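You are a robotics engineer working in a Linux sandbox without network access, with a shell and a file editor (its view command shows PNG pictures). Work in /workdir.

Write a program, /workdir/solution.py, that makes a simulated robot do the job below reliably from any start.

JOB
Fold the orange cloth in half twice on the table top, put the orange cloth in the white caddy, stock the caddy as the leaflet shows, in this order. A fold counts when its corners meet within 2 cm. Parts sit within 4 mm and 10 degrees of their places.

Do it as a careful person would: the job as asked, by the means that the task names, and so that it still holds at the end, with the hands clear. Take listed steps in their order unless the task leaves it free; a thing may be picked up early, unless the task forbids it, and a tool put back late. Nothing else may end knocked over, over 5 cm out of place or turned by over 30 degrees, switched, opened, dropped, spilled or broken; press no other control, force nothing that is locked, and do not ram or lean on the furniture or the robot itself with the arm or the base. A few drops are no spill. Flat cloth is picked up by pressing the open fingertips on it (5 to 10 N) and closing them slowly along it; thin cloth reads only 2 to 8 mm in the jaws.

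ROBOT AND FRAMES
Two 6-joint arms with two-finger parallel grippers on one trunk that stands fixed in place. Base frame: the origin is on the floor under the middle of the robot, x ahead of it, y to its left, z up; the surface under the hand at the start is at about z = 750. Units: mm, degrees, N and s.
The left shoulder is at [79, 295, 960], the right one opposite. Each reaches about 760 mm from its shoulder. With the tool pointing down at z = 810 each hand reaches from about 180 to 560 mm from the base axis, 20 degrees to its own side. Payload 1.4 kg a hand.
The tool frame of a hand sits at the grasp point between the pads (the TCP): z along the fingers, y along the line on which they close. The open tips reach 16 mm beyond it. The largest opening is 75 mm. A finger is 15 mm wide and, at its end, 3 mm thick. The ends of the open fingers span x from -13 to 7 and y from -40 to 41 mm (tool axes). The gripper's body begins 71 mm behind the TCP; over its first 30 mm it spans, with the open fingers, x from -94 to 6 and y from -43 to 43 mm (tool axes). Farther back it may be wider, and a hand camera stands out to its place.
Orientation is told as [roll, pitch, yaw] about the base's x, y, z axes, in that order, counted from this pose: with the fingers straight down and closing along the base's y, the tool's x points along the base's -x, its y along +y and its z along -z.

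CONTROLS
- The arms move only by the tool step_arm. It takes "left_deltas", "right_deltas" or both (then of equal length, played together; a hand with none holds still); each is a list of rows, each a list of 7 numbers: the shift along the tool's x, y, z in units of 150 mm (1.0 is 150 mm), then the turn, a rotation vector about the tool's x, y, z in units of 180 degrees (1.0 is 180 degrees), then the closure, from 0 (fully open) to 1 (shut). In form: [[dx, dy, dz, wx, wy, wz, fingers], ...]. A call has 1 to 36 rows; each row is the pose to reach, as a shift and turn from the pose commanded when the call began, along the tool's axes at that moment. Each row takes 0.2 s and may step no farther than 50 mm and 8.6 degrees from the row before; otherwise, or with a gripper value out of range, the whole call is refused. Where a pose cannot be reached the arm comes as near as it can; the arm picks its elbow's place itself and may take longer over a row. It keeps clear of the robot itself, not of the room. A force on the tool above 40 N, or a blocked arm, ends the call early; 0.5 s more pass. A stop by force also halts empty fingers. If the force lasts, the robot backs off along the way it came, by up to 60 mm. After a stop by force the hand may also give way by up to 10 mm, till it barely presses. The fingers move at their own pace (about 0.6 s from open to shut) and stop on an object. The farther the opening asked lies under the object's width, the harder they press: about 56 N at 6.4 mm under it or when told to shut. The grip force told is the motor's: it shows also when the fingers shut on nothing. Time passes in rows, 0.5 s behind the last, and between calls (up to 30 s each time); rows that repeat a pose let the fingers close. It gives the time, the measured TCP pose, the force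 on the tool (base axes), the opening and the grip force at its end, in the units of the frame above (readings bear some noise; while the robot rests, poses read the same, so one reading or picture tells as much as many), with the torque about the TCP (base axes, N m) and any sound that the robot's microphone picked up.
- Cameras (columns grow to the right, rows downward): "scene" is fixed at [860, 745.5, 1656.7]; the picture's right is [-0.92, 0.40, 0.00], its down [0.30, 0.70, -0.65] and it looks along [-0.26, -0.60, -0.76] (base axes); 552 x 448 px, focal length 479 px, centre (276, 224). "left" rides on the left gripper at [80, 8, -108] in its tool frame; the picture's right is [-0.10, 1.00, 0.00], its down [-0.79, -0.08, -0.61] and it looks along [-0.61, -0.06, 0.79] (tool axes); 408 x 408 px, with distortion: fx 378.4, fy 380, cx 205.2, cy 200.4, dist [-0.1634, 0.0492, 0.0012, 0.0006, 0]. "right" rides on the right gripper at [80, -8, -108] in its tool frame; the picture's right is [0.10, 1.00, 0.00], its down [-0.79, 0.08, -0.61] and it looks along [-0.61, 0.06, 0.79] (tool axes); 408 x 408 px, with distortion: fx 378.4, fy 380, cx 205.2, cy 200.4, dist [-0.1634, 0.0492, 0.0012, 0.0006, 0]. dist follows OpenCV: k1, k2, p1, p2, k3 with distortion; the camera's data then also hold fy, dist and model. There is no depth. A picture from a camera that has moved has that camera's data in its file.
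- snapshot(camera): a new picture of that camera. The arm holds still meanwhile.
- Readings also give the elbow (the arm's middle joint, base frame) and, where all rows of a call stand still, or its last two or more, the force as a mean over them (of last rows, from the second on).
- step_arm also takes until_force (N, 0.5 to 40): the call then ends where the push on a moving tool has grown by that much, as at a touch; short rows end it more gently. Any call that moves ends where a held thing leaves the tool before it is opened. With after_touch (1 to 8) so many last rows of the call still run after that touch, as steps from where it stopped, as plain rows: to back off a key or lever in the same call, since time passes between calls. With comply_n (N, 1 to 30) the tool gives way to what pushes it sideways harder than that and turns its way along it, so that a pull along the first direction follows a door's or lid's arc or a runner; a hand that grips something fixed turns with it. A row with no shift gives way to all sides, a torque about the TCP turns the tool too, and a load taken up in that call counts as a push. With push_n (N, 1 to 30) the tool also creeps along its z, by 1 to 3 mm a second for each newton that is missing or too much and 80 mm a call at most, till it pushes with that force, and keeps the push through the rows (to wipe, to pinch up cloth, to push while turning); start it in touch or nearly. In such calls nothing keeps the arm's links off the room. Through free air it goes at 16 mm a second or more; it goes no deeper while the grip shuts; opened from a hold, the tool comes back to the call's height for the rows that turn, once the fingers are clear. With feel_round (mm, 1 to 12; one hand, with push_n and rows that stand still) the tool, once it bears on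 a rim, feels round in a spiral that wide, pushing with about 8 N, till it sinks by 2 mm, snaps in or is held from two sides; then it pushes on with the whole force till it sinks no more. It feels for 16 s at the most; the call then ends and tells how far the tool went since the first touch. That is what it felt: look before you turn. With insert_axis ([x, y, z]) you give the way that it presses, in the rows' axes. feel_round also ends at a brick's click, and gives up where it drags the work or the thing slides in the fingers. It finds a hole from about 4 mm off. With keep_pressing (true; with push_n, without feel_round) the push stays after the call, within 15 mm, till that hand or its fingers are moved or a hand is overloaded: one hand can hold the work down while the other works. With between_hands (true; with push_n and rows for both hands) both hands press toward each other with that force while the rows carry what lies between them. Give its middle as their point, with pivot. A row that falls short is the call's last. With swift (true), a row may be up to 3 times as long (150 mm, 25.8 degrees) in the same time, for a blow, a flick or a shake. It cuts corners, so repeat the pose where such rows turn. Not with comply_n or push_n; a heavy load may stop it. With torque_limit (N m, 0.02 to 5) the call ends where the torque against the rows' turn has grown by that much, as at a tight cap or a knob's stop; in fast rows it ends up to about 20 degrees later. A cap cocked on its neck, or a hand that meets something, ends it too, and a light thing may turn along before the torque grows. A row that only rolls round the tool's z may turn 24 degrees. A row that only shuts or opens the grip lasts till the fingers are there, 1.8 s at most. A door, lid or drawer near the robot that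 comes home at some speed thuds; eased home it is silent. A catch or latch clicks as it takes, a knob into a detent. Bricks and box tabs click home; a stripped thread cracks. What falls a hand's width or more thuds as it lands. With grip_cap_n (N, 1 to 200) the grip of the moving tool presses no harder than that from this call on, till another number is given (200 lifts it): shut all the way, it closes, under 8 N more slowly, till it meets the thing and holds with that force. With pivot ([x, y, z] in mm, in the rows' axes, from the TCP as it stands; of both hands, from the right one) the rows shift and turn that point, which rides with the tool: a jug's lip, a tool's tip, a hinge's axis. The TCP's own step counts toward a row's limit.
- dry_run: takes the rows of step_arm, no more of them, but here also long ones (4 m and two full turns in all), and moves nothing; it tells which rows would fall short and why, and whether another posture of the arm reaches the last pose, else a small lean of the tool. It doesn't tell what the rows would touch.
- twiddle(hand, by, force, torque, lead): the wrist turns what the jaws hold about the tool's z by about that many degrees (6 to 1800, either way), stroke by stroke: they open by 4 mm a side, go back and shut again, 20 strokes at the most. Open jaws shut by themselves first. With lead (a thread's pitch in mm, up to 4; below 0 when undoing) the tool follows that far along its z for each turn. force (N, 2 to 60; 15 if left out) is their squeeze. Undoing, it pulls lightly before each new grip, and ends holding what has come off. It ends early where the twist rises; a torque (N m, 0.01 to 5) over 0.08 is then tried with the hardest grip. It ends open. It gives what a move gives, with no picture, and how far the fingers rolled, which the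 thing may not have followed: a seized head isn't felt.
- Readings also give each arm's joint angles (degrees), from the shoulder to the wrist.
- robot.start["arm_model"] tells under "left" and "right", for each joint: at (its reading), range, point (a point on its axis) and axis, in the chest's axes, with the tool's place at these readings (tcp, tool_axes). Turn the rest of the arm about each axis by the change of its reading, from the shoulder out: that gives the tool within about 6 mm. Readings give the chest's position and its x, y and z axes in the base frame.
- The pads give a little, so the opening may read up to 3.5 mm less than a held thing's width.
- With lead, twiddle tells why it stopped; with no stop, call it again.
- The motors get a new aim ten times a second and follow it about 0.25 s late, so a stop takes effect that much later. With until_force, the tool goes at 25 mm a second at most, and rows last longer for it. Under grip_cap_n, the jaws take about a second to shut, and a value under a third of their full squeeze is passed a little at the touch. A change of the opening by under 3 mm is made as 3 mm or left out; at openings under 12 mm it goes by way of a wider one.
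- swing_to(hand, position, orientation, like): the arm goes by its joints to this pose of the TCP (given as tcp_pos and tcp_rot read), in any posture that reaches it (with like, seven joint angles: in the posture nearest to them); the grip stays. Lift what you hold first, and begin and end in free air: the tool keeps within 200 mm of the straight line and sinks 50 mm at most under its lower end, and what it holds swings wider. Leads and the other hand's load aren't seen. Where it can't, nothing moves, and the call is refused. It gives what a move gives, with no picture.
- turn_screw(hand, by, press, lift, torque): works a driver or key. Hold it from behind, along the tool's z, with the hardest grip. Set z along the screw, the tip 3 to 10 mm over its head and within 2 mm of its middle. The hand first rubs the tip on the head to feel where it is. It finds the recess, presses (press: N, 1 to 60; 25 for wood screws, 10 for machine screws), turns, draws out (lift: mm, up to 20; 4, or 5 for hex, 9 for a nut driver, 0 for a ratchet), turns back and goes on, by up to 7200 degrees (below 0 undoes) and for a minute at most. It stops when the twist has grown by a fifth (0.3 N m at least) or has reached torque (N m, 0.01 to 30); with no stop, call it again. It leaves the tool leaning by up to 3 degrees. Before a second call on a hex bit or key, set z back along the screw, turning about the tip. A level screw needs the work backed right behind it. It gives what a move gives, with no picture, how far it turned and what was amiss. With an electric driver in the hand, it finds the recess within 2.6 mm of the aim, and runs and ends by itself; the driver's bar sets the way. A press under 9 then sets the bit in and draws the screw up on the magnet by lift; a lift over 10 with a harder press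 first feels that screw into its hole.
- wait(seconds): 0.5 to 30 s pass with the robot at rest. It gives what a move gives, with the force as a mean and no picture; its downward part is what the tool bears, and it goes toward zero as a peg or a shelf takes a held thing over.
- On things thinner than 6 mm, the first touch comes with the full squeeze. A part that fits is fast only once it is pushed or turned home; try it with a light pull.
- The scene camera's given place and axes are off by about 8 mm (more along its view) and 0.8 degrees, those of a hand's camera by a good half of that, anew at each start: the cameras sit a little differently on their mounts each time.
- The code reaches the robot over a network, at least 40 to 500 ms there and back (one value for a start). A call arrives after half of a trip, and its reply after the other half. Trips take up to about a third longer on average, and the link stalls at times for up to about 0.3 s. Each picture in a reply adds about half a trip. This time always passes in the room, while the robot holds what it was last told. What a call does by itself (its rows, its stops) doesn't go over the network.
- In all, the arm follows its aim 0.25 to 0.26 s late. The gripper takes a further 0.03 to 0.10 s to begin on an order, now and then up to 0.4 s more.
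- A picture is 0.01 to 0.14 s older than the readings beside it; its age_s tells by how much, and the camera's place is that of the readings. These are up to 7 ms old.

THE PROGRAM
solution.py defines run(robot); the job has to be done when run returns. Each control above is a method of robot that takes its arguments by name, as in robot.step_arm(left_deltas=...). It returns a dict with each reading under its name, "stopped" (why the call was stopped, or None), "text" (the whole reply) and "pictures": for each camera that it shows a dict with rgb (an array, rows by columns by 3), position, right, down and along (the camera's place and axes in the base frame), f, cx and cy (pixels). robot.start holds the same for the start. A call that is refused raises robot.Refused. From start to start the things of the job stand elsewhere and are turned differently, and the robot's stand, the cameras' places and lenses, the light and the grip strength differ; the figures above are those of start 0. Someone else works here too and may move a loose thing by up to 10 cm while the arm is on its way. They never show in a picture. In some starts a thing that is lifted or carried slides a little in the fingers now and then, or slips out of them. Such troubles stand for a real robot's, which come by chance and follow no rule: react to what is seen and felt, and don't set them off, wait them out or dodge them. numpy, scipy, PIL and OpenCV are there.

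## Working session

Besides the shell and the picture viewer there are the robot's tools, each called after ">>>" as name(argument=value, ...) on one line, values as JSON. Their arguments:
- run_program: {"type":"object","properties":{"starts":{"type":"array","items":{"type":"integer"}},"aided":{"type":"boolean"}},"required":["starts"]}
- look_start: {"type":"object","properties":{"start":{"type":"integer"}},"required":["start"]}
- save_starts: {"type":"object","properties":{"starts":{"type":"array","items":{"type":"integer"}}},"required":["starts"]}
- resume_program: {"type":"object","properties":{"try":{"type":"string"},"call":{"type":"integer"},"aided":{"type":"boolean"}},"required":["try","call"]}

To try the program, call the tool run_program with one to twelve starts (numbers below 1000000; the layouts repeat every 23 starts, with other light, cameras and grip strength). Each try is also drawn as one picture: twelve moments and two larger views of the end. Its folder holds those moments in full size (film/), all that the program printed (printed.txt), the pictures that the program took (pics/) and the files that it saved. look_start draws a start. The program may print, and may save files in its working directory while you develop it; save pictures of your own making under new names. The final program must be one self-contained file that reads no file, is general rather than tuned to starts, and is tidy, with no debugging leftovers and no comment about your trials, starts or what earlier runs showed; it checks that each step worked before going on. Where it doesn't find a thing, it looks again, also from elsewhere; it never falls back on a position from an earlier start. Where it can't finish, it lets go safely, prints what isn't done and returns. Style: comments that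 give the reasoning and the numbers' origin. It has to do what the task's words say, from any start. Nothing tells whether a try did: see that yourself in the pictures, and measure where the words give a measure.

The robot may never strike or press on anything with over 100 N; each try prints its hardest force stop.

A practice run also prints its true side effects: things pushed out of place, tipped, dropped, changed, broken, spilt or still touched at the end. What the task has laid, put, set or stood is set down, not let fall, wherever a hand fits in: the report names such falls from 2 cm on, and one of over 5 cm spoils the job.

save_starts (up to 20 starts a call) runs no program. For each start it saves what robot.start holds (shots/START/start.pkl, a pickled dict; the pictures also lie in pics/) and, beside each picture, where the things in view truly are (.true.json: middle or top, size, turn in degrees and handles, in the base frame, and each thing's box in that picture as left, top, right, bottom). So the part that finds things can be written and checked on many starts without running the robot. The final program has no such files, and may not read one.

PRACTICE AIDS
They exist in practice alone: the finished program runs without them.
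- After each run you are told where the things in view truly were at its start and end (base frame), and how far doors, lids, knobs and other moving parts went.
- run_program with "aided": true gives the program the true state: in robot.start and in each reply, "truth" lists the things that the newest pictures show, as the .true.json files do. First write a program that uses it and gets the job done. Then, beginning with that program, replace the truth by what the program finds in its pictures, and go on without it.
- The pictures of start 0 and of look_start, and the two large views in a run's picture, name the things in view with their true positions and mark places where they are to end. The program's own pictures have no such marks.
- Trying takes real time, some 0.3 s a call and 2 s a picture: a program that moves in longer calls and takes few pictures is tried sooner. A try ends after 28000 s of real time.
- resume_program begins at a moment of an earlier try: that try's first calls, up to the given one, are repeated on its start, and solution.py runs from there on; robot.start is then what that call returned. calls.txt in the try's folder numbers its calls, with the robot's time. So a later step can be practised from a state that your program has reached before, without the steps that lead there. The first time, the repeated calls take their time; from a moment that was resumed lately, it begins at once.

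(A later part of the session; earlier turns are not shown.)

```bash
cd /workdir; cat src/70_cloth.py
```

```text
# ------------------------------------------------------------------ seeing the cloth

CLOTH, LAYER = 246.0, 6.0    # its side and its thickness
LEFT, RIGHT, NEAR, FAR = -1, 1, -1, 1


def cloth_rim(view, room, top):
    """The outline of a cloth that is `top` high: points (x, y) in the room's frame, and their outward normals."""
    mask = cv2.morphologyEx(orange(view) * view.clear, cv2.MORPH_OPEN, np.ones((3, 3)))
    mask = cv2.morphologyEx(mask, cv2.MORPH_CLOSE, np.ones((11, 11))).astype(np.uint8)    # the dark gaps between layers
    contours = cv2.findContours(mask, cv2.RETR_EXTERNAL, cv2.CHAIN_APPROX_NONE)[0]
    rim = [np.zeros((0, 4))]

    def outward(points):
        return unit(np.roll(points, -5, 0) - np.roll(points, 5, 0)) @ vec((0, 1), (-1, 0))

    for contour in contours:
        if cv2.contourArea(contour) > max(300, 0.2 * max(map(cv2.contourArea, contours))):
            spots = contour[:, 0] + 0.5 * outward(contour[:, 0].astype(float))
            # The camera sees the foot of an edge that faces it, and the top of one that faces away.
            foot, brink = [room.local(view.on_level(spots, TABLE_Z + z))[:, :2] for z in (2, top - 2)]
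            normals = -outward(foot)
            facing = (normals * (room.local(view.pose[0])[:2] - foot)).sum(1) > 0
            rim.append(np.c_[np.where(facing[:, None], foot, brink), normals][view.shows(spots + 4 * outward(spots))])
    return np.hsplit(np.vstack(rim), 2)


def cloth_corner(rim, side, end=NEAR):
    """Where a side's edge and the near or far edge of an outline meet, or None."""
    points, normals = rim
    if len(points) < 30:
        return None
    tip = points[(points @ (side, end)).argmax()]
    lines = []
    for out in ((0, end), (side, 0)):
        on = points[(normals @ out > 0.8) & (abs(norm(points - tip) - 29) < 25)]
        if len(on) < 10 or norm(np.ptp(on, axis=0)) < 14:
            return None
        lines.append(cv2.fitLine(on.astype(np.float32), cv2.DIST_HUBER, 0.7, 0.01, 0.001).reshape(2, 2))
    (a, on_a), (b, on_b) = lines
    if abs(a @ b) > 0.6:
        return None
    corner = on_a + a * np.linalg.solve(np.c_[a, -b], on_b - on_a)[0]
    return corner.astype(float) if norm(corner - tip) < 20 else None


def along_rim(rim, corner, distance, reach):
    """The point on the line of an outline's near edge at `distance` to the right of a corner, or None. The
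    line is fitted to what lies within `reach` of that corner."""
    offsets = rim[0][rim[1][:, 1] < -0.8] - corner
    offsets = offsets[(abs(offsets[:, 1]) < 0.35 * abs(offsets[:, 0]) + 3) & (norm(offsets) < reach)]
    if len(offsets) < 20 or np.ptp(offsets[:, 0]) < 40:
        return None
    way = cv2.fitLine(offsets.astype(np.float32), cv2.DIST_HUBER, 0.7, 0.01, 0.001)[:2, 0]
    return corner + distance * way * np.sign(way[0])


# ------------------------------------------------------------------ folding the cloth

# Pinched up from the flat, the cloth comes with a pleat of any depth, too uncertain for corners that are to
# meet. So it is slid a little over the table's edge and taken by its faces. A finger needs 13 mm of it;
# from 20 mm on, it droops.
OVERHANG = 16.0
INSET = 22.0    # mm from a corner to the fingers that hold it, as a rule
# What so many layers read when squeezed. Less means a missed layer, more a curled edge or the table.
GAPS = {1: (1.8, 5), 2: (4.15, 6.8), 4: (7.4, 14)}
PRESS = 4.0     # N on the cloth, to slide it
CLOTH_LEFT = CADDY_HALF + 17    # where its left edge is to be: beside the caddy, far from the parts


def laying_aim(slant):
    """How far inward of the lying corners the second fold's held ones are aimed. A steep hand drags the lying
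    half out with it. The top layer ends 4 mm inward, and slips out by as much when the stack is bent in the hand."""
    return np.interp(slant, (40, 50, 70), (-20, -18, -3))


class Cloth:
    """Both folds bring the corners to the table's near edge, where a hand can take them again.
    A hand's `jaws` are (slant, lean, camera): see `axes`."""

    def __init__(self, kit):
        self.kit, self.survey, self.room = kit, kit.survey, kit.room
        self.hands = {LEFT: self.survey.arms["left"], RIGHT: self.survey.arms["right"]}
        self.layers = 1
        self.open_side = None    # where all four corners lie after the second fold
        self.corners = vec((CLOTH_LEFT, 0), (CLOTH_LEFT + CLOTH, 0))    # the near ones, left and right
        self.outline = None    # as last measured
        self.hooks = {}    # by arm: the held corner from the fingertips, as the cloth lay when it was taken
        self.turned_side = RIGHT    # the end that the second fold turns over
        self.inset = INSET
        self.thin_grips = self.thick_grips = 0    # how often, at this step, a layer was missed or the edge curled
        self.raked = False    # whether the last scoop has drawn the cloth farther over the edge

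    @property
    def top(self):
        return self.layers * LAYER

    @property
    def overhang(self):
        """Of two layers the upper one lies a little farther in, and must overhang too."""
        return OVERHANG + 3 * (self.layers == 2) + 3 * np.clip(self.thin_grips - self.thick_grips, -1, 2)

    def corner(self, side):
        return self.corners[(side + 1) // 2]

    def grip_spot(self, side):
        return self.corner(side) + unit(self.corner(-side) - self.corner(side)) * self.inset

    def tip(self, arm):
        return self.room.local(fingertips(arm))

    def past(self, view):
        """A view without the parts and the other hand."""
        other = self.room.other(self.survey.arms[view.side])
        return view.without(np.vstack([self.kit.balls(), body(other, other.pose, other.gap)]))

    def rim(self, view):
        return cloth_rim(self.past(view), self.room, self.top)

    def near_corners(self, rim):
        """By side, those that an outline shows. The second crease is a wide loop and makes no corner."""
        sides = (LEFT, RIGHT) if self.layers < 4 else (self.open_side,)
        seen = {side: corner for side in sides if (corner := cloth_corner(rim, side)) is not None}
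        if self.layers == 4 and seen:
            seen[-self.open_side] = along_rim(rim, seen[self.open_side], -self.open_side * CLOTH / 2, 80)
        return {side: corner for side, corner in seen.items() if corner is not None}

    def measure(self, depth=60):
        """Looks for the near corners and the outline up to `depth` mm in. It looks from before the edge,
        where the lowest layer, whose height is known, makes the outline; but steeply, as a stack's shaded face
        may be too dark to count as orange."""
        width = CLOTH / (2 if self.layers == 4 else 1)
        aims, found, views = self.corners, {}, []
        for attempt in range(6):
            points = self.room.at(*(aims[:, None] + grid((-20, 20), (-10, depth))).reshape(-1, 2).T)
            arms = sorted(self.kit.arms, key=lambda arm: norm(points.mean(0) - TURRET[arm.side]))
            self.room.park(arms[1])
            views.append(self.survey.look(arms[0], points, 130 + 0.85 * width + 40 * attempt, earlier=views,
                                          slope=self.layers * unit(self.room.frame[1] @ (0, min(0.1 * self.layers, 0.2), -1))))
            self.survey.see_edge(views[-1])
            rim = self.rim(views[-1])
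            found.update(self.near_corners(rim))
            if len(found) == 2 and abs(norm(found[RIGHT] - found[LEFT]) - width) < 25 + 10 * attempt:
                self.corners, self.outline = vec(found[LEFT], found[RIGHT]), rim[0]
                for corner in self.corners:
                    # A corner that hangs down seems to be at the edge. The far edge tells how much is missing.
                    far = rim[0][(rim[1][:, 1] > 0.8) & (abs(rim[0][:, 0] - corner[0]) < 70), 1]
                    if corner[1] < 8 and len(far) > 20 and 25 < corner[1] - far.max() + CLOTH / min(self.layers, 2) < 75:
                        corner[1] = far.max() - CLOTH / min(self.layers, 2)
                return
            # Look again where the cloth was seen, or farther along.
            aims = vec(*np.percentile(rim[0], (3, 97), axis=0)) if len(rim[0]) else aims + (150 * (-1) ** attempt, 50)
            aims[:, 1] = aims[:, 1].min()
        raise Trouble("the cloth's corners were not found")

    def has_moved(self, arm):
        """Whether a new picture misses the outline where it was."""
        view = self.past(self.survey.picture(arm))
        view.clear = cv2.erode(view.clear, np.ones((15, 15)), borderValue=0)
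        old = self.outline[self.outline[:, 1] > 0]    # what overhangs may droop, and looks different from each side
        steep = unit(view.pose[0] - self.room.at(*old.T))[:, 2] > 0.6
        old = old[view.shows(view.project(self.room.at(*old.T))) & steep][::3]
        new = np.vstack([self.rim(self.survey.update(view))[0], (0, 0)])
        return len(old) > 10 and np.median(norm(old[:, None] - new).min(1)) > 12 + self.top / 2

    def choose(self, options):
        """For one arm or both: of many ways, those that suit best together. An arm's ways are given as their
        costs and their stages, each stage as (poses by way and moment, gap, weight, names of what to ignore).
        Returns the total cost and the ways' numbers by arm."""
        best, balls, costs = {}, [], []
        for arm, (cost, *stages) in options.items():
            for poses, _, weight, *_ in stages:
                rooms = joint_room(arm.joints(poses))
                cost = cost + weight * (np.maximum(20 - rooms, 0) ** 2 / 500 + np.maximum(6 - rooms, 0) ** 2).sum((1, 2))
            tried = np.argsort(cost)[:250]
            for poses, gap, weight, *but in stages:
                cost[tried] += weight * self.room.strain(arm, chosen(poses, tried), gap, (self.room.other(arm).side, *but)).sum(1) / 3
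            best[arm] = tried[np.argsort(cost[tried])[:25]]
            balls.append(np.hstack([body(arm, chosen(poses, best[arm]), gap)[..., len(FINGER_BALLS):, :] for poses, gap, *_ in stages]))
            costs.append(cost[best[arm]])
        total = costs[0]
        if len(options) == 2:
            total = costs[0][:, None] + costs[1] + [(crowding(one, balls[1]) ** 2).sum((1, 2)) / 3 for one in balls[0]]
        return total.min(), {arm: best[arm][i] for arm, i in zip(best, np.unravel_index(total.argmin(), total.shape))}

    def approach(self, poses, openings):
        if len(poses) == 1:
            self.room.park(self.room.other(next(iter(poses))))
        for number, arm in enumerate(sorted(poses, key=lambda arm: apart(arm.pose, poses[arm])[0])):
            self.room.travel(arm, poses[arm], opening=openings[arm], ask=number == 0)

    def drag(self, starts, ends):
        """Presses shut fingertips on the cloth at one or two places, and slides these to their ends."""
        turns = grid(range(-60, 61, 30), range(-10, 31, 10), range(-105, 106, 15))

        def option(arm, i):
            points = self.room.at(*vec(starts[i], starts[i], ends[i]).T, self.top + vec(35, -4, -4))
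            axes = tool(arm.bearing(points[1]) + turns[:, 0], turns[:, 1], turns[:, 2])
            return (turns[:, 1] / 25) ** 2 + (turns[:, 0] / 100) ** 2, (placed(points, axes[:, None]), 0, 1)

        teams = [self.kit.arms] if len(starts) == 2 else [[arm] for arm in self.kit.arms]
        teams = [{arm: option(arm, i) for i, arm in enumerate(team)} for team in teams]
        (_, numbers), team = min(((self.choose(team), team) for team in teams), key=lambda pair: pair[0][0])
        hovers, presses = [{arm: chosen(team[arm][1][0], (numbers[arm], moment)) for arm in team} for moment in (0, 1)]
        self.approach(hovers, dict.fromkeys(team, 0))
        if any(self.has_moved(arm) for arm in team):
            return
        glide({arm: [shifted(pose, 12 * Z), pose, arm.leaning(pose, FINGERTIPS, -PRESS * Z)]
               for arm, pose in presses.items()}, 45, free=False)
        shifts = {arm: self.room.at(*end) - self.room.at(*start) for arm, start, end in zip(team, starts, ends)}
        goals = {arm: fingertips(arm) + shift for arm, shift in shifts.items()}
        # The soft arm lags by 10 to 20 mm. It is led on bit by bit, as too much overhang cannot be undone.
        glide({arm: [arm.leaning(placed(goals[arm], presses[arm][1]), FINGERTIPS, PRESS * (0.2 * unit(shift) - Z))]
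               for arm, shift in shifts.items()}, 45, free=False)
        inward = self.room.frame[1][:, 1]
        for _ in range(6):
            rests = {arm: at_height(goals[arm] - fingertips(arm), 0) for arm in team}
            if max(abs(rest @ inward) for rest in rests.values()) < 1.6:
                break
            glide({arm: [shifted(arm.pose, 0.7 * rest + np.clip(rest @ inward, -1.5, 1.5) * inward)]
                   for arm, rest in rests.items()}, 30, free=False, onward=True)
        glide({arm: [arm.leaning(arm.pose, FINGERTIPS, -PRESS * Z)] for arm in team}, 60, free=False)
        glide({arm: [shifted(arm.pose, 10 * Z), shifted(arm.pose, 60 * Z)] for arm in team}, 70)

    def bring(self, sides):
        """Slides the cloth until it overhangs the edge at the sides that are to be taken."""
        taken = np.isin((LEFT, RIGHT), sides)
        for attempt in range(8):
            self.measure()
            along, width = unit(self.corners[1] - self.corners[0]), norm(self.corners[1] - self.corners[0])
            if self.layers == 4:    # one hand is all that fits, and cannot turn it
                shares = vec(0.5)
                goals = self.corners + (max(CLOTH_LEFT - 12 - self.corners[0, 0], 0), -self.grip_spot(*sides)[1] - OVERHANG)
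            else:
                shares, goals = vec(0.15, 0.85), np.c_[CLOTH_LEFT + vec(0, width), np.where(taken, -self.overhang, -4)]
            off, slacks = abs(goals - self.corners), np.where(taken, 3.5, 10) + attempt * (1.5 if self.layers == 4 else 0.5)
            if not self.raked and (off[:, 1] < slacks).all() and off[:, 0].mean() < 10 + 5 * attempt:
                return
            # A corner that droops hides how far it overhangs, and a short slide leaves it hanging. So the cloth
            # is drawn back onto the table where it was raked out, or where the slides come to nothing.
            if self.raked or attempt == 3 and self.layers < 4:
                goals[taken, 1], self.raked = 15, False
            starts, ends = [corners[0] + np.outer(shares, corners[1] - corners[0]) for corners in (self.corners, goals)]
            inward = np.maximum(16 - np.minimum(starts, ends)[:, 1:], 25)    # the fingers stay over the table
            self.drag(*[points + inward * (-way[1], way[0]) for points, way in ((starts, along), (ends, unit(goals[1] - goals[0])))])
        raise Trouble("the cloth could not be slid to the table's edge")

    def axes(self, jaws):
        """Tool axes with one finger above the other: they point into the table, `slant` degrees from the
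        vertical, and `lean` to the right along their pads. The `camera` is on that side of them."""
< truncated lines 253-398 >
...ies under a hand that holds the cloth, which hides all beyond its lower finger."""
        view = self.survey.picture(arm)
        self.survey.see_edge(view, 8, 1)
        a, b = view.project(carried(arm.pose, vec((0, 16 * camera, 200), (0, 16 * camera, -20))))
        beside = (np.dstack(np.meshgrid(*map(np.arange, view.size))) - a) @ vec(b[1] - a[1], a[0] - b[0]) * camera > 0
        view.clear = view.clear * beside
        return self.rim(view)

    def let_go(self, cameras, steepest=90):
        """Draws the lower fingers out from under the laid edge; wide open, the upper ones stay off it. The cloth
        would ride along on a flat finger, so the slant may be brought down to `steepest` meanwhile."""
        rows = vec((0, 0, 0, 0), (0, -4, 2, 20), (0, -16, 3, 48), (0, -38, 5, 48), (0, -52, 50, 48))
        ways = {arm: np.r_[self.tip(arm), arm.gap] + rows for arm in self.hooks}
        like, jaws = {arm: arm.pose for arm in ways}, {arm: [self.jaws(arm.pose[1], cameras[arm])] for arm in ways}
        self.unhook()
        for row, share in enumerate((0.7, 1, 1, 1), 1):
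            poses = {arm: self.jaw_pose(way[row, :3], way[row, 3], jaws[arm][0] - share * max(jaws[arm][0][0] - steepest, 0) * X)
                     for arm, way in ways.items()}
            like = self.room.contrive({arm: (carried(pose, FINGERTIPS), pose[1]) for arm, pose in poses.items()}, rows[row, 3], like)
            for arm, pose in like.items():
                jaws[arm].append(self.jaws(pose[1], cameras[arm]))
        self.trace(ways, jaws, 45, free=False)

    def above(self, takes, corners, middle, inward, up, slant=None):
        """A wish for `carry`: the held corners that far toward the middle, inward and up from the lying ones.
        `takes` gives by arm the side of its lying corner and its jaws."""
        return {arm: (np.r_[corners[side] + (-side * (abs(self.hooks[arm][0]) + middle), inward - self.hooks[arm][1]), self.top + up],
                      self.axes((slant or jaws[0], *jaws[1:]))) for arm, (side, jaws) in takes.items()}

    def seek(self, takes, expected, looks):
        """The lying corners by side, as far as they are seen from the `looks` above their expected places."""
        seen, inferred = {}, {}
        for number, look in enumerate(looks):
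            self.carry([self.above(takes, expected | inferred | seen, *look)], 70)
            rims = {side: self.rim_below(arm, jaws[2]) for arm, (side, jaws) in takes.items()}
            for side, rim in rims.items():
                corner = cloth_corner(rim, side)
                if corner is not None and norm(corner - expected[side]) < 55:
                    seen[side] = corner
            if len(seen) == 1 < len(takes):    # the other one lies along the edge, which may bow by a centimetre
                (side, corner), = seen.items()
                corner = along_rim([*map(np.vstack, zip(*rims.values()))], corner, -side * (CLOTH - 5), CLOTH)
                inferred = inferred if corner is None else {-side: corner}
            if len(seen) == len(takes) or inferred and number > 0:
                break
        return inferred | seen

    def lay(self, takes, corners, way):
        """Brings the held corners down on the lying ones and lets go."""
        self.carry([self.above(takes, corners, *row) for row in way], 45)
        self.carry([self.above(takes, corners, *way[-1])], 45)    # the soft arm may have stayed short
        self.let_go({arm: jaws[2] for arm, (_, jaws) in takes.items()}, 32)
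        self.layers, self.thin_grips, self.thick_grips = 2 * self.layers, 0, 0
        for side, place in corners.items():
            self.corner(side)[:] = place

    def first_fold(self):
        """The far corners are out of the hands' reach. So the cloth is lifted by its near ones and trailed
        onto the table, its far corners ending at the edge; then the held ones are brought back onto them."""
        # Rows (y, z, slant). Hung clear of the table, the cloth comes up over the edge taut and straight.
        way = vec((-12, 45, 27), (-45, 235, 27), (-45, 110, 27), (30, 100, 27), (100, 100, 27), (178, 110, 27),
                  (135, 85, 27), (70, 68, 20), (22, 15, 27))
        # The right end is laid nearer to the robot, where a hand has more freedom; but a part may be in its way.
        self.layers = 2
        self.turned_side = LEFT if 1.5 * self.plan_turn(LEFT)[0] + 3 < self.plan_turn(RIGHT)[0] else RIGHT
        self.layers, self.inset = 1, INSET
        for attempt in range(5):
            self.bring((LEFT, RIGHT))
            options, choices = {}, {}
            for side, arm in self.hands.items():
                jaws, costs, scoop = self.scooping(side)
                points = np.c_[np.full(len(way), self.grip_spot(side)[0]), way[:, :2]]
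                choices[arm], options[arm] = jaws, (costs, *scoop, self.carrying(points[2:], way[2:, 2], jaws))
            numbers = self.choose(options)[1]
            if self.scoop({arm: (side, choices[arm][numbers[arm]]) for side, arm in self.hands.items()}, attempt == 0):
                break
        else:
            raise Trouble("the cloth's corners could not be taken")
        takes = {arm: (side, np.r_[27, choices[arm][numbers[arm], 1:]]) for side, arm in self.hands.items()}
        xs = {side: self.tip(arm)[0] - side for side, arm in self.hands.items()}
        higher, expected = dict.fromkeys(xs, 0), {side: vec(self.corner(side)[0], 0) for side in xs}

        def trail(rows, speed):
            self.carry([{arm: ((xs[side], y, z + higher[side] * (y > 150)), self.axes(jaws))
                         for arm, (side, jaws) in takes.items()} for y, z, _ in rows], speed)

        trail(way[:1], 60)
        trail(way[1:3], 110)
        trail(way[3:7], 85)
        for again in (True, True, False):
            seen = self.seek(takes, expected, [(0, 72, 66, 9), (0, 48, 62, 9), (0, 18, 50, 9)])
            # A corner that still overhangs droops, and looks nearer to the edge than it is: it is drawn farther in.
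            ys = {side: seen[side][1] if side in seen else -20 for side in xs}
            if min(ys.values()) > -8 or not again:
                break
            higher = {side: higher[side] + np.clip(1.2 * (10 - ys[side]), 0, 35) for side in xs}
            trail(way[[6, 5, 6]], 85)
        # Turning an end over will shift its two layers by 12 mm inward and 8 mm along; part of that is laid in
        # the other way. Let go, the corners come to lie 30 mm from the fingertips' place, square to the crease,
        # 2 mm to the right, and the right one 3 mm inward. A far corner that has been trailed over 24 mm inward
        # shows that the fingers hold more cloth than was meant, which will stick out when it is laid.
        lying = expected | seen
        surplus = {side: 0 if any(higher.values()) else 0.7 * max(corner[1] - 24, 0) for side, corner in lying.items()}
        shift = 3 * self.turned_side - 2 - 30 * unit(lying[RIGHT] - lying[LEFT])[1]
        aims = {side: corner + (shift, 10 * (side == self.turned_side) - 3 * (side == RIGHT) + surplus[side])
                for side, corner in lying.items()}
        # The crease rolls on as far as it is ever pulled, and not back: the first row is just taut.
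        self.lay(takes, aims, [(0, 42, 62, 9), (0, 15, 22), (0, 8, 6)])
        if not self.corners_meet():
            self.layers = 1    # hung by the corners that stick out, it will be flat again
            raise Trouble("the first fold's corners do not meet")

    def corners_meet(self):
        """Layers that are 2 cm apart make the outline about as much larger than the folded cloth. It is seen a
        few mm too large in any case, and too small where a hand hides it."""
        self.measure(140)
        sides = np.sort(cv2.minAreaRect(self.outline.astype(np.float32))[1])
        return (sides < (CLOTH / 2 + 17, CLOTH * 2 / self.layers + 17 + 12 * (self.layers == 2))).all()

    def turning(self, side, jaws, slants):
        """The fingertips' points, and the axes for these jaws and laying slants, that turn this side's end over.
        The hand turns with the cloth and only bends it; a twist would swing the lying half round."""
        shares = np.arange(1, 7) / 8
        start, end = np.r_[self.grip_spot(side) + (0, OVERHANG), 8], np.r_[self.grip_spot(-side) + (0, OVERHANG), 40]
        # The fingers go round the crease, a little within the length of the end that they hold.
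        points = start + np.outer(0.5 - 0.5 * np.cos(np.pi * shares), end - start) + np.outer(np.sin(np.pi * shares), (97 - self.inset) * Z)
        points[:, 1] += (0, 0, 5, 15, 25, 35)
        rolled = self.room.frame[1] @ about(Y, -side * 180 * shares) @ self.room.frame[1].T
        bent = jaws[..., None, :] + (180 - slants - jaws[..., 0])[..., None, None] * shares[:, None] * X
        return points, rolled @ self.axes(bent)

    def laying_height(self, jaws):
        """Of the fingertips over the lying cloth: 8 mm, or what a leaning finger needs to keep its heel (the
        outermost of FINGER_BALLS) off the table."""
        up = self.axes(jaws)[..., 2, :]
        heel = up @ (vec(-92, 0, -61) - FINGERTIPS) - 14 * abs(up[..., 1]) - 12
        return np.maximum(8, 5 - heel - self.top)

    def rolling(self, side):
        """Plans to turn the end at this side over onto the other. Returns the cost, the arm, the jaws that take
        the end and those that lay it. The steeper these are, the less flat the end comes to lie."""
        jaws, costs, scoop = self.scooping(side, (-side,))    # the camera passes under the hand
        number, slants = grid(range(len(jaws)), range(30, 71, 5)).astype(int).T
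        skew = heading(self.corners[1] - self.corners[0])
        laying = np.c_[slants, np.clip(-jaws[number, 1] - 2 * skew, -42, 42), -jaws[number, 2]]
        heights = self.laying_height(laying)
        costs = costs[number] + ((70 - slants) / 7) ** 2 + (heights / 12) ** 2
        points = np.r_[self.grip_spot(-side), self.top] + vec((0, 16, 0), (0, -28, 0), (0, 52, 40)) + heights[:, None, None] * Z
        points[:, 0, 1] += laying_aim(slants)
        over, axes = self.turning(side, jaws[number], slants)
        stages = (*[(chosen(poses, number), *rest) for poses, *rest in scoop],
                  (placed(self.room.at(*over.T), axes), 8, 0.3, "beam"),    # a slight lean lifts the camera over that
                  self.carrying(points, np.minimum(slants[:, None], (90, 32, 25)), laying))
        cost, numbers = min((self.choose({arm: (costs, *stages)}) for arm in self.kit.arms), key=lambda pair: pair[0])
        (arm, best), = numbers.items()
        return cost, arm, jaws[number[best]], laying[best]

    def plan_turn(self, side):
        """Where the robot's body or a part is in the hand's way, the end is taken farther from its corner."""
        plans = {}
        for inset in (INSET, INSET + 9, INSET + 18):
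            self.inset = inset
            plans[inset] = self.rolling(side)
        self.inset = min(plans, key=lambda inset: plans[inset][0] * (1 + (inset - INSET) / 40) + (inset - INSET) / 2)
        return plans[self.inset]

    def second_fold(self):
        """One hand takes an end by its two corners and turns it over onto the other end."""
        side = self.turned_side
        for attempt in range(5):
            self.bring((side,))
            _, arm, jaws, laying = self.plan_turn(side)
            if self.scoop({arm: (side, jaws)}, attempt == 0):
                break
        else:
            raise Trouble("the folded cloth's end could not be taken")
        self.carry([{arm: wish} for wish in zip(*self.turning(side, jaws, laying[0]))], 75)
        # The end's far corner hangs down and sticks where it first touches. So the end is carried 45 mm too far
        # inward, and trailed back into place.
        takes, expected = {arm: (-side, laying)}, {-side: self.corner(-side) - (8 * side, 0)}
        seen = self.seek(takes, expected, [(10, 32, 50, 25), (10, 38, 55, 10), (25, 28, 55, 15)])
        # Let go from higher up, the end falls back toward the crease and toward the edge.
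        up = self.laying_height(laying)
        last = vec(0, laying_aim(laying[0]), up) + (up - 8) * vec(-0.9, 1.1, 0)
        self.lay(takes, expected | seen, [(last[0] + 3, max(13, last[1] + 12), up + 19, (laying[0] + 25) / 2), last])
        self.corner(side)[:] = self.corner(-side) + (side * CLOTH / 2, 0)
        self.open_side = -side

    def put_in(self):
        """Takes the folded cloth by its near edge and lays it in the caddy's tray."""
        side, self.inset = self.open_side, 45    # four layers hang straight only if held near the middle
        # It is laid in the tray's middle if a hand reaches that. Rows (y, z, slant) from there: once the hanging
        # edge touches, the hand moves back well ahead of it, or the lower half would fold under. A flat hand
        # bends the layers least, and so shifts them least.
        places = self.room.local(carried(self.survey.caddy, grid(vec(0, 20, 40) + 16 * side, [-48], [TRAY_FLOOR])))
        way = np.c_[np.zeros(5), vec((88, 134, 50), (85, 100, 55), (45, 84, 60), (15, 55, 62), (0, 25, 62))]
        for attempt in range(5):
            self.bring((side,))
            jaws, costs, scoop = self.scooping(side)
            number, place = grid(range(len(jaws)), range(len(places))).astype(int).T
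            stages = (*[(chosen(poses, number), *rest) for poses, *rest in scoop],
                      self.carrying(places[place, None] + way[1::3, :3], way[1::3, 3], jaws[number]))
            (arm, best), = min((self.choose({arm: (costs[number] + 0.3 * place, *stages)}) for arm in self.kit.arms),
                               key=lambda pair: pair[0])[1].items()
            jaws, place = jaws[number[best]], places[place[best]]
            if self.scoop({arm: (side, jaws)}, attempt == 0):
                break
        else:
            raise Trouble("the folded cloth could not be taken")
        x = self.tip(arm)[0]
        self.carry([{arm: (point, self.axes(jaws))} for point in ((x, 2, 45), (x, 10, 135))], 70)
        for rows, speed in ((way[:1], 110), (way[1:], 55)):
            self.carry([{arm: (place + row[:3], self.axes((row[3], *jaws[1:])))} for row in rows], speed)
        self.let_go({arm: jaws[2]}, 35)

    def is_in(self):
        """Whether the cloth's outline lies within the tray. From now on the hands keep clear of it there."""
        view = self.survey.look(self.hands[LEFT], self.survey.caddy_corners(), 320)
        self.survey.see_caddy(view, 30)
        rim = self.room.at(*self.rim(view)[0].T, TRAY_RIM)
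        self.room.things["cloth"] = np.c_[rim, np.full(len(rim), 6)][::12]
        x, y, _ = ((rim - self.survey.caddy[0]) @ self.survey.caddy[1]).T
        inside = (abs(x) < CADDY_HALF + 8) & (y > TRAY_BACK - 8) & (y < BLOCK_FRONT + 12)
        return inside.sum() > max(100, 0.9 * len(rim))
```

```bash
cd /workdir; sed -n 250,400p src/70_cloth.py
```

```text
    def axes(self, jaws):
        """Tool axes with one finger above the other: they point into the table, `slant` degrees from the
        vertical, and `lean` to the right along their pads. The `camera` is on that side of them."""
        slant, lean, camera = np.moveaxis(np.asarray(jaws, float), -1, 0)
        return self.room.frame[1] @ about(X, slant) @ about(-Y, lean) @ about(Z, 90 + 90 * camera) @ FINGERS_DOWN

    def jaws(self, axes, camera):
        """The reverse of `axes`. A roll of the fingers shows as a camera's side that is not quite whole."""
        slant, lean, roll = Rotation.from_matrix(self.room.frame[1].T @ axes @ FINGERS_DOWN).as_euler("XYZ", degrees=True)
        return vec(slant, -lean, camera + wrap(roll - 90 - 90 * camera) / 90)

    def jaw_pose(self, points, gaps, jaws):
        """The poses that bring the lower fingertip to points in the room's frame."""
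        axes = self.axes(jaws)
        anchors = FINGERTIPS + (np.sign(jaws[..., 2]) * gaps / 2)[..., None] * Y
        return placed(carried(self.room.frame, points), axes, anchors)

    @property
    def headroom(self):
        """How high the upper finger stays: the creases are loops, and raise the layers near them."""
        return 1.25 * self.top + 7

    def scoop_way(self, side, slant):
        """Rows (x, y, z, gap) for the lower fingertip: from above, down past the overhang, in under it, up, and
        only then to the table's edge. The upper one stays off the cloth to the last, or it would rake more in;
        on the way up it keeps 8 mm more, by which an outstretched arm may lag."""
        rise = np.sin(np.radians(slant))[..., None]
        low = -np.minimum(22, FULL_GAP * rise - self.headroom + 2)
        ys = np.r_[[-self.overhang - 15] * 3, -11, -9, -8, -2, -2]
        zs = np.where(np.isin(np.arange(8), (2, 3)), low, vec(60, 15, 0, 0, -8, 3, 5, 5))
        uppers = self.headroom + vec(0, 0, 0, 0, 8, 8, 8, 0)
        gaps = np.clip((uppers - np.where(np.arange(8) < 2, low, zs)) / rise, 12, FULL_GAP)
        return np.stack(np.broadcast_arrays(self.grip_spot(side)[0], ys, zs, gaps), -1)

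    def scooping(self, side, cameras=(LEFT, RIGHT)):
        """All jaws worth trying for a scoop at this side, how ill they suit it, and its stages for `choose`."""
        jaws = grid(range(25, 56, 5), range(-50, 51, 10), cameras)
        jaws = jaws[FULL_GAP * np.sin(np.radians(jaws[:, 0])) > self.headroom + 10]
        way = self.scoop_way(side, jaws[:, 0])[:, [0, 2, 3, 6], :3]
        costs = ((jaws[:, 0] - 38 - self.top / 2) / 15) ** 2 + (jaws[:, 1] / 40) ** 4
        return jaws, costs, [(self.jaw_pose(way[:, :3], 70, jaws[:, None]), 70, 1),
                             (self.jaw_pose(way[:, 3:], 30, jaws[:, None]), 30, 1),
                             (self.jaw_pose(way[:, 3:], 4, jaws[:, None]), 4, 1)]

    def carrying(self, points, slants, jaws):
        """The stage for `choose` in which shut jaws are at these points and slants. It weighs less, for
        `carry` can lean them."""
        jaws = np.stack(np.broadcast_arrays(slants, jaws[:, 1:2], jaws[:, 2:]), -1)
        return self.jaw_pose(points, 0, jaws), 8, 0.7

    def trace(self, ways, jaws, speed, free=True):
        """Takes each lower fingertip through its rows (x, y, z, gap), the fingers in step with the arm. Its
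        jaws are the same throughout, or given for each row."""
        ways = {arm: np.c_[way, np.broadcast_to(jaws[arm], (len(way), 3))] for arm, way in ways.items()}
        steps = abs(np.diff([*ways.values()], axis=1))
        spans = np.max([norm(steps[..., :3]), steps[..., 3] / 3, norm(steps[..., 4:6])], (0, 1))
        marks = np.r_[0, np.cumsum(np.ceil(spans / (0.2 * speed)))]
        where = np.r_[1:marks[-1] + 1, marks[-1]]
        paths, openings = {}, {}
        for arm, way in ways.items():
            rows = np.stack([np.interp(where, marks, column) for column in way.T], 1)
            paths[arm] = list(zip(*self.jaw_pose(rows[:, :3], rows[:, 3], rows[:, 4:])))
            openings[arm] = np.interp(where - 1, marks, way[:, 3])    # the arm follows a row later than they do
        stopped = drive(paths, free, openings=openings)
        if stopped and "left the tool" in stopped:    # the cloth has only brushed both fingers in passing
            stopped = drive({arm: path[-1:] for arm, path in paths.items()}, free, openings={arm: way[-1:, 3] for arm, way in ways.items()})
        return stopped

    def closing(self, arm, way, jaws):
        """The rows that end a scoop. A hand that has stayed too low is raised first. Then the lower finger lifts
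        a stack against the upper one, which would otherwise rake its top layer outward."""
        wanted = carried(self.jaw_pose(way[-1, :3], way[-2, 3], jaws), FINGERTIPS)
        lag = vec(0, 0, 0.6 * max(wanted[2] - fingertips(arm)[2], 0), 0)
        lift = (0, 0, 2, 0) + (self.top - LAYER) * vec(0, 0.25, 1, 0)
        return np.vstack([way[-2], way[-2] + lag, way[-1] + lag, way[-1] * (1, 1, 1, 0) + lift + lag / 2])

    def scoop(self, takes, wary):
        """Takes the near edge by its faces; `takes` gives (side, jaws) by arm. Returns whether all are held.
        A close look refines the corners. If it disagrees with their measure, a `wary` hand does not try."""
        jaws = {arm: one for arm, (_, one) in takes.items()}

        def ways():
            return {arm: self.scoop_way(side, one[0]) for arm, (side, one) in takes.items()}

        self.approach({arm: self.jaw_pose(way[0, :3], way[0, 3], jaws[arm]) for arm, way in ways().items()},
                      {arm: way[0, 3] for arm, way in ways().items()})
        for arm, (side, _) in takes.items():
            view, measured, wanted = self.survey.picture(arm), self.corners.copy(), (self.grip_spot(side)[0], -self.overhang)
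            self.survey.see_edge(view, 8, 1)
            seen = self.near_corners(self.rim(view))
            for one in seen if self.layers == 4 else {side} & set(seen):
                self.corner(one)[:] = seen[one]
            if side not in seen or (abs(self.grip_spot(side) - wanted) > (15, 8)).any():
                self.corners = measured
                if wary and side in seen or self.has_moved(arm):
                    return False
        stopped = (self.trace({arm: way[:3] for arm, way in ways().items()}, jaws, 80)
                   or self.trace({arm: way[2:-1] for arm, way in ways().items()}, jaws, 35))
        if not stopped:
            self.trace({arm: self.closing(arm, way, jaws[arm]) for arm, way in ways().items()}, jaws, 30, free=False)
            grip({arm: [0, 0] for arm in takes}, grip_cap_n=200)
        gaps = vec(*[arm.gap for arm in takes])
        thin = not stopped and gaps.min() < GAPS[self.layers][0] - 0.25 * self.thin_grips
        thick = not stopped and gaps.max() > GAPS[self.layers][1] + 0.4 * self.thick_grips
        self.thin_grips, self.thick_grips = self.thin_grips + thin, self.thick_grips + thick
        self.raked = thick and self.layers < 4
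        if not (stopped or thin or thick):
            for arm, (side, _) in takes.items():
                self.hooks[arm] = vec(self.corner(side)[0], self.grip_spot(side)[1]) - self.tip(arm)[:2]
                arm.load = vec((*FINGERTIPS, 3))
            return True
        self.trace({arm: np.vstack([np.r_[self.tip(arm), arm.gap], way[-1:0:-1]]) for arm, way in ways().items()}, jaws, 50)
        return False

    def lead(self, wishes, speed):
        """Takes the holding hands' fingertips through (point, axes) by arm, leaning them where they must."""
        like, ways = {arm: arm.pose for arm in self.hooks}, {arm: [] for arm in self.hooks}
        last = {arm: (fingertips(arm), arm.pose[1]) for arm in self.hooks}
        for wish in wishes:
            wish = {arm: (self.room.at(*point), axes) for arm, (point, axes) in wish.items()}
            steps = int(max(apart(last[arm], wish[arm])[0] for arm in wish) / 45) + 1
            for step in range(1, steps + 1):
                like = self.room.contrive({arm: blend(last[arm], wish[arm], step / steps) for arm in wish}, 4, like)
                for arm, pose in like.items():
                    ways[arm].append(pose)
            last = wish
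        return glide(ways, speed)

    def carry(self, wishes, speed):
        stopped = self.lead(wishes, speed) and self.lead(wishes[-1:], speed / 2)
        if stopped or min(arm.gap for arm in self.hooks) < 1:
            raise Trouble(f"the cloth could not be carried: {stopped or 'it slipped out'}")

    def after_trouble(self):
        """Lays down near the edge what the hands still hold."""
        arms = list(self.hooks)
        if arms:
            self.lead([{arm: ((max(self.tip(arm)[0], CLOTH_LEFT), 0, self.top + 12), arm.pose[1]) for arm in arms}], 60)
            grip({arm: [40] * 2 for arm in arms})
            self.unhook()
            glide({arm: [backed(arm.pose, 45), shifted(backed(arm.pose, 45), 30 * Z)] for arm in arms}, 60)

    def unhook(self):
        for arm in self.hooks:
            arm.load = NO_LOAD
        self.hooks = {}

    def rim_below(self, arm, camera):
        """The outline of what lies under a hand that holds the cloth, which hides all beyond its lower finger."""
        view = self.survey.picture(arm)
        self.survey.see_edge(view, 8, 1)
```

```bash
cd /workdir; cat src/90_run.py; cat src/20_arm.py
```

```text
# ------------------------------------------------------------------ the job

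class Job:
    """The steps in their order, each checked, and tried again where it has gone wrong."""

    def __init__(self, robot):
        self.survey = Survey(robot)
        self.room, self.kit = self.survey.room, Kit(self.survey)
        self.cloth, self.stocking = Cloth(self.kit), Stocking(self.kit)
        # A picture that shows too little can also upset a fit.
        self.mishaps = Trouble, robot.Refused, ValueError, cv2.error
        self.undone = ["first fold", "second fold", "cloth in the caddy",
                       *[f"{part.name} in its hole" for part in self.kit.parts]]

    def attempt(self, step, part=None, tries=5):
        """Runs a step, which may concern a part, until it succeeds or has had its tries."""
        trouble = None
        for _ in range(tries):
            try:
                if trouble is not None:
                    self.recover(trouble, part)
                return step() if part is None else step(part)
            except self.mishaps as new:
                print(f"Trouble: {new}")
                trouble = new
        raise trouble

    def recover(self, trouble, part):
        kit = self.kit
        self.cloth.after_trouble()
        kit.after_trouble()
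        if isinstance(trouble, Crowded):
            kit.seek_places()
        if kit.part is not None and (kit.part is not part or isinstance(trouble, Awkward)):
            kit.set_down(kit.free_spots(kit.part))
        if isinstance(trouble, Cramped):
            kit.make_room(part)

    def clear_cloth(self):
        """Takes the bottles off the cloth and out of the hands' way."""
        kit = self.kit
        for part in sorted(kit.parts, key=lambda part: self.room.local(part.pose[0])[0]):
            if not part.slim and (part.upright or self.room.local(part.balls()[:, :3])[:, 0].min() < CLOTH_END):
                try:
                    self.attempt(kit.clear, part)
                except self.mishaps:
                    if part.pose is None or not part.upright:    # one that stands can be worked round
                        raise

    def fold_and_put_in(self):
        cloth, room = self.cloth, self.room
        # The parts topple at a touch, and so they do when their board is pushed.
        room.berth, room.boxes["board"] = 8, [box(room.frame, (420, TABLE_END), (5, 260), (0, BOARD))]
        self.attempt(cloth.first_fold, tries=3)
        self.undone.remove("first fold")
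        self.attempt(cloth.second_fold, tries=2)
        if self.attempt(cloth.corners_meet):
            self.undone.remove("second fold")
        self.attempt(lambda: self.stocking.locate(cloth.hands[LEFT]))
        self.attempt(cloth.put_in, tries=2)
        if not self.attempt(cloth.is_in):
            raise Trouble("the cloth does not lie in the tray")
        self.undone.remove("cloth in the caddy")
        room.berth = 0
        del room.boxes["board"]

    def each(self, step, parts, tries):
        """Runs a step for each part. Those that fail have a second turn, when the others are out of their way."""
        for _ in range(2):
            failed = []
            for part in parts:
                try:
                    self.attempt(step, part, tries)
                except self.mishaps:
                    failed.append(part)
                    self.let_go()
            parts = failed if len(failed) < len(parts) else []

    def stock(self):
        kit = self.kit
        # Until the caddy is drawn there, the cloth's place gives room to turn a lying bottle round.
        kit.cloth_is_gone()
        self.each(kit.clear, [part for part in kit.parts[::-1] if not part.slim and not part.upright], 4)
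        self.undone.append("caddy back in its place")
        self.attempt(self.stocking.bring)
        self.each(self.stocking.stock, kit.parts, 6)
        self.undone = [step for step in self.undone if step not in [f"{part.name} in its hole" for part in kit.seated]]
        self.attempt(self.stocking.put_back)
        self.undone.remove("caddy back in its place")

    def work(self):
        self.attempt(self.survey.begin, tries=2)
        self.attempt(self.kit.begin, tries=2)
        self.clear_cloth()
        self.fold_and_put_in()
        self.stock()

    def let_go(self):
        """Sets down whatever a hand still holds."""
        self.attempt(lambda: self.recover(None, None), tries=3)

    def withdraw(self):
        self.let_go()
        for arm in self.kit.arms:
            self.attempt(lambda: self.room.park(arm), tries=2)


def run(robot):
    job = Job(robot)
    for stage in (job.work, job.withdraw):
        try:
            stage()
        except job.mishaps as trouble:
            print(f"Given up: {trouble}")
    print("Not done: " + ", ".join(job.undone) if job.undone else "The job is done.")

# ------------------------------------------------------------------ moving the arms

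class Trouble(Exception):
    """A step that cannot be carried out as planned."""


FULL_GAP = 75.0
ROW_MM, ROW_DEG, MAX_ROWS = 48.0, 8.3, 36    # just inside the limits of step_arm
# Friction lets each joint trail its command by about this many degrees. These are first guesses:
# every free move refines them.
JOINT_PLAY = vec(0.42, 1.1, 0.95, 0.9, 0.85, 0.85)
JOINT_GIVE = vec(0.5, 0.5, 0.42, 2.2, 3.5, 3.5)    # degrees per N m, from pressing on the table
# The gears' slack: a link stays this far behind its motor (measured with the hand cameras).
BACKLASH = vec(0.2, 0.07, 0.05, 0.05, 0.1, 0.1)
# Why the tool is not where it is read, each with its usual size: zero errors of the six joints
# (degrees), shift (mm) and turn of the tool, shift and turn of the arm's foot.
FLAW_SIZES = np.r_[0.6, 0.6, 0.9, 2.0, 1.6, 1.2, [2.5] * 3, 0.4, 0.4, 0.9, [3.0] * 3, 0.6, 0.6, 0.3]
FLAW_GROUPS = [6, 9, 12, 15]


def first_play():
    return np.c_[np.zeros(6), JOINT_PLAY], np.tile(np.diag([0.05, 0.03]), (6, 1, 1))


def flawed(side, q, flaws):
    joint, tool_shift, tool_turn, base_shift, base_turn = np.split(flaws, FLAW_GROUPS)
    place, axes = forward(side, q + joint)
    foot = turn(base_turn)
    return TURRET[side] + base_shift + (place + axes @ tool_shift - TURRET[side]) @ foot.T, foot @ axes @ turn(tool_turn)


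def sample(ways, speed):
    """One pose per 0.2 s row along straight pieces through equally many poses per way, easing in and out."""
    spans = np.max([[max(mm / (0.2 * speed), deg / np.clip(0.06 * speed, 3, 7), 1e-3)
                     for mm, deg in map(apart, way[:-1], way[1:])] for way in ways], 0)
    marks = np.r_[0, np.cumsum(spans)]
    steps = np.r_[0.5, np.ones(int(np.ceil(marks[-1] - 1.3))), 0.55, 0.25] if marks[-1] > 1.3 else np.ones(2)
    where = np.interp(np.cumsum(steps) / steps.sum() * marks[-1], marks, np.arange(len(marks)))
    index = np.minimum(where.astype(int), len(marks) - 2)
    return [[blend(way[i], way[i + 1], w - i) for i, w in zip(index, where)] for way in ways]


class Arm:
    """One arm. Poses given to it and taken from it are true ones, not the motors' readings."""

    def __init__(self, robot, side):
        self.robot, self.side = robot, side
        self.flaws = np.zeros(len(FLAW_SIZES))
        self.opening = FULL_GAP
        self.load = np.zeros((0, 4))    # what the hand holds, as balls in tool axes
        # Per joint: the middle and the half width of its play, their covariance, and the side of
        # the play (-1 to 1) that the command is on.
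        self.play, self.play_cov = first_play()
        self.lead = np.zeros(6)
        self.take(robot.start)
        self.command = self.reading

    def take(self, reply):
        def get(name):
            return reply[f"{self.side}_{name}"]
        self.reading = vec(*get("tcp_pos")), from_rpy(get("tcp_rot"))
        self.force, self.gap = vec(*get("wrist_force")), get("finger_gap")

    @property
    def q(self):
        return inverse(self.side, self.reading)

    @property
    def pose(self):
        return flawed(self.side, self.q - BACKLASH * self.lead, self.flaws)

    def joints(self, pose, least_bend=-np.inf):
        """The motor angles that truly give this pose."""
        joint, tool_shift, tool_turn, base_shift, base_turn = np.split(self.flaws, FLAW_GROUPS)
        back = turn(-base_turn)
        axes = back @ pose[1] @ turn(-tool_turn)
        place = TURRET[self.side] + (pose[0] - TURRET[self.side] - base_shift) @ back.T - axes @ tool_shift
        return inverse(self.side, (place, axes), least_bend) - joint

    def bearing(self, point):
        return heading(point - TURRET[self.side])

    def commands(self, path, onward=False):
        """The poses to command so that the joints, trailing by their play, follow the path. If it goes
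        `onward` the way the joints have come, they keep their present trail, which is more exact."""
        middle, half = self.play.T
        trail = inverse(self.side, self.command) - self.q
        self.lead = np.clip((trail - middle) / half, -1, 1)
        before, aims = self.q - BACKLASH * self.lead, []
        for pose, q in zip(path, np.clip(self.joints(stacked(path), 10), JOINT_LOW - 3, JOINT_HIGH + 1)):
            if apart(flawed(self.side, q, self.flaws), pose)[0] > 30:
                raise Trouble(f"the {self.side} arm cannot reach {pose[0].round()}")
            if not onward:
                self.lead = np.clip(self.lead + (q - before) / 0.1, -1, 1)
                trail = middle + self.lead * half
            aims.append(q + trail + self.lead * BACKLASH)
            before = q
        return list(zip(*forward(self.side, np.array(aims))))

    def learn(self, q_before):
        """Kalman step: a joint that has just moved freely trails by one half of its play. One that
        sticks although it trails by more shows that the play is wider."""
        trail = inverse(self.side, self.command) - self.q
        travel = abs(self.q - q_before)
        self.play_cov += np.eye(2) * 0.003 * min(1 + travel.max() / 8, 4)
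        stuck = self.lead * (trail - self.play[:, 0]) > self.play[:, 1] + 0.2
        for j in np.flatnonzero(((travel > 0.2) | stuck) & (abs(self.lead) > 0.99)):
            h = vec(1, self.lead[j])
            # Stick and slip scatter it by 0.2 degrees; after a fast move the joint is still creeping.
            noise = 0.04 + (travel[j] / 25) ** 2
            gain = self.play_cov[j] @ h / (h @ self.play_cov[j] @ h + noise)
            self.play[j] += gain * (trail[j] - h @ self.play[j])
            self.play_cov[j] -= np.outer(gain, h @ self.play_cov[j])
        self.play[:, 1] = np.clip(self.play[:, 1], 0.4 * JOINT_PLAY, 2 * JOINT_PLAY)

    def row(self, command, opening):
        place, axes = self.command
        return np.r_[axes.T @ (command[0] - place) / 150, turn_of(axes.T @ command[1]) / 180,
                     np.clip(1 - opening / FULL_GAP, 0, 1)].tolist()

    def move(self, *poses, speed=200, opening=None, free=True, **options):
        """Goes through the poses at `speed` mm/s. Returns why it was stopped, or None."""
        if opening is not None:
            self.opening = opening
        return glide({self: poses}, speed, free, **options)

    def arc(self, start, goal):
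        """Poses on the way on which every joint turns evenly; it stays within reach if its ends do."""
        a, b = self.joints(start, 10), self.joints(goal, 10)
        return list(zip(*flawed(self.side, np.linspace(a, b, int(abs(b - a).max() / 5) + 2)[1:], self.flaws)))

    def settle(self, pose, within=1.0, tries=2):
        for _ in range(tries):
            mm, deg = apart(self.pose, pose)
            if mm < within and deg < 0.6 * within:
                break
            self.move(pose, speed=60)

    def relax(self):
        """Ends a push where the hand has got to, so that it does not spring on when it comes free."""
        self.move(self.pose, speed=60, free=False)

    def leaning(self, pose, point, force):
        """The pose to aim at so that the hand, held at `pose`, pushes with `force` at `point` (tool axes).
        Aiming straight into the table instead would make the soft wrist skid."""
        q = self.joints(pose, 10)

        def place(q):
            return carried(flawed(self.side, q, self.flaws), point)

        torques = force @ jacobian(place, q)[1] * np.degrees(1e-3)
        return flawed(self.side, np.clip(q + JOINT_GIVE * torques, JOINT_LOW, JOINT_HIGH), self.flaws)

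    def swing(self, pose):
        """A move by the joints. Its aim is absolute, so it also makes the command known exactly."""
        q_before, q = self.q, self.joints(pose)
        self.lead = np.sign(q - q_before)
        command = forward(self.side, q + self.play[:, 0] + self.lead * self.play[:, 1])
        self.take(self.robot.swing_to(hand=self.side, position=command[0].tolist(),
                                      orientation=to_rpy(command[1]).tolist()))
        self.command = command
        self.learn(q_before)

    def start_anew(self):
        """Rows count from the robot's own command, which is lost track of where a joint has met its end.
        A swing on the spot sets it again; what was learnt of the play meanwhile is void."""
        self.play, self.play_cov = first_play()
        with suppress(self.robot.Refused):
            self.swing(flawed(self.side, np.clip(self.q, JOINT_LOW + 5, JOINT_HIGH - 5), self.flaws))


def drive(paths, free=True, onward=False, openings=None, **options):
    """Plays equally long paths, given by arm, as may be an opening for each pose. Returns why they were
    stopped, or None."""
    arms = list(paths)
    q_before = [arm.q for arm in arms]
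    rows, numbers = [tuple(arm.command for arm in arms)], [0]
    for number, goal in enumerate(zip(*[arm.commands(paths[arm], onward) for arm in arms])):
        last = rows[-1]
        n = int(max(max(mm / ROW_MM, deg / ROW_DEG) for mm, deg in map(apart, last, goal))) + 1
        rows += [tuple(blend(a, b, k / n) for a, b in zip(last, goal)) for k in range(1, n + 1)]
        numbers += [number] * n
    for first in range(1, len(rows), MAX_ROWS):
        part = rows[first:first + MAX_ROWS]
        deltas = {arm.side + "_deltas": [] for arm in arms}
        for i, arm in enumerate(arms):
            for row, number in zip(part, numbers[first:]):
                arm.opening = openings[arm][number] if openings else arm.opening
                deltas[arm.side + "_deltas"].append(arm.row(row[i], arm.opening))
        reply = arms[0].robot.step_arm(**deltas, **options)
        stopped = reply["stopped"] or ("out of reach" if "out of reach" in reply["text"] else None)
        for i, arm in enumerate(arms):
            arm.take(reply)
            arm.command = part[-1][i]
            if stopped and "measured one" in stopped:
                arm.command = arm.reading
            elif stopped:
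                # The command then rests on the rows' way, level with the tool.
                way = [r[i] for r in rows[first - 1:first + MAX_ROWS]]
                way = [blend(a, b, s) for a, b in zip(way[:-1], way[1:]) for s in np.linspace(0, 1, 12)]
                arm.command = min(way, key=lambda pose: np.dot(apart(pose, arm.reading), (1, 0.3)))
                arm.play_cov[:, 0, 0] += 0.3
        if stopped:
            return stopped
    if free:
        for arm, q in zip(arms, q_before):
            arm.learn(q)
    return None


def glide(ways, speed, free=True, **options):
    """Takes each arm through its poses, all in step."""
    return drive(dict(zip(ways, sample([[arm.pose, *way] for arm, way in ways.items()], speed))), free, **options)


def grip(openings, **options):
    """Plays a row for each opening, given by arm, and leaves the arms' commands as they are."""
    deltas = {arm.side + "_deltas": [arm.row(arm.command, o) for o in rows] for arm, rows in openings.items()}
    reply = next(iter(openings)).robot.step_arm(**deltas, **options)
    for arm, rows in openings.items():
        arm.take(reply)
        arm.opening = rows[-1]
        if reply["stopped"]:
            arm.command, arm.opening = arm.reading, arm.gap
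    return reply["stopped"]
```

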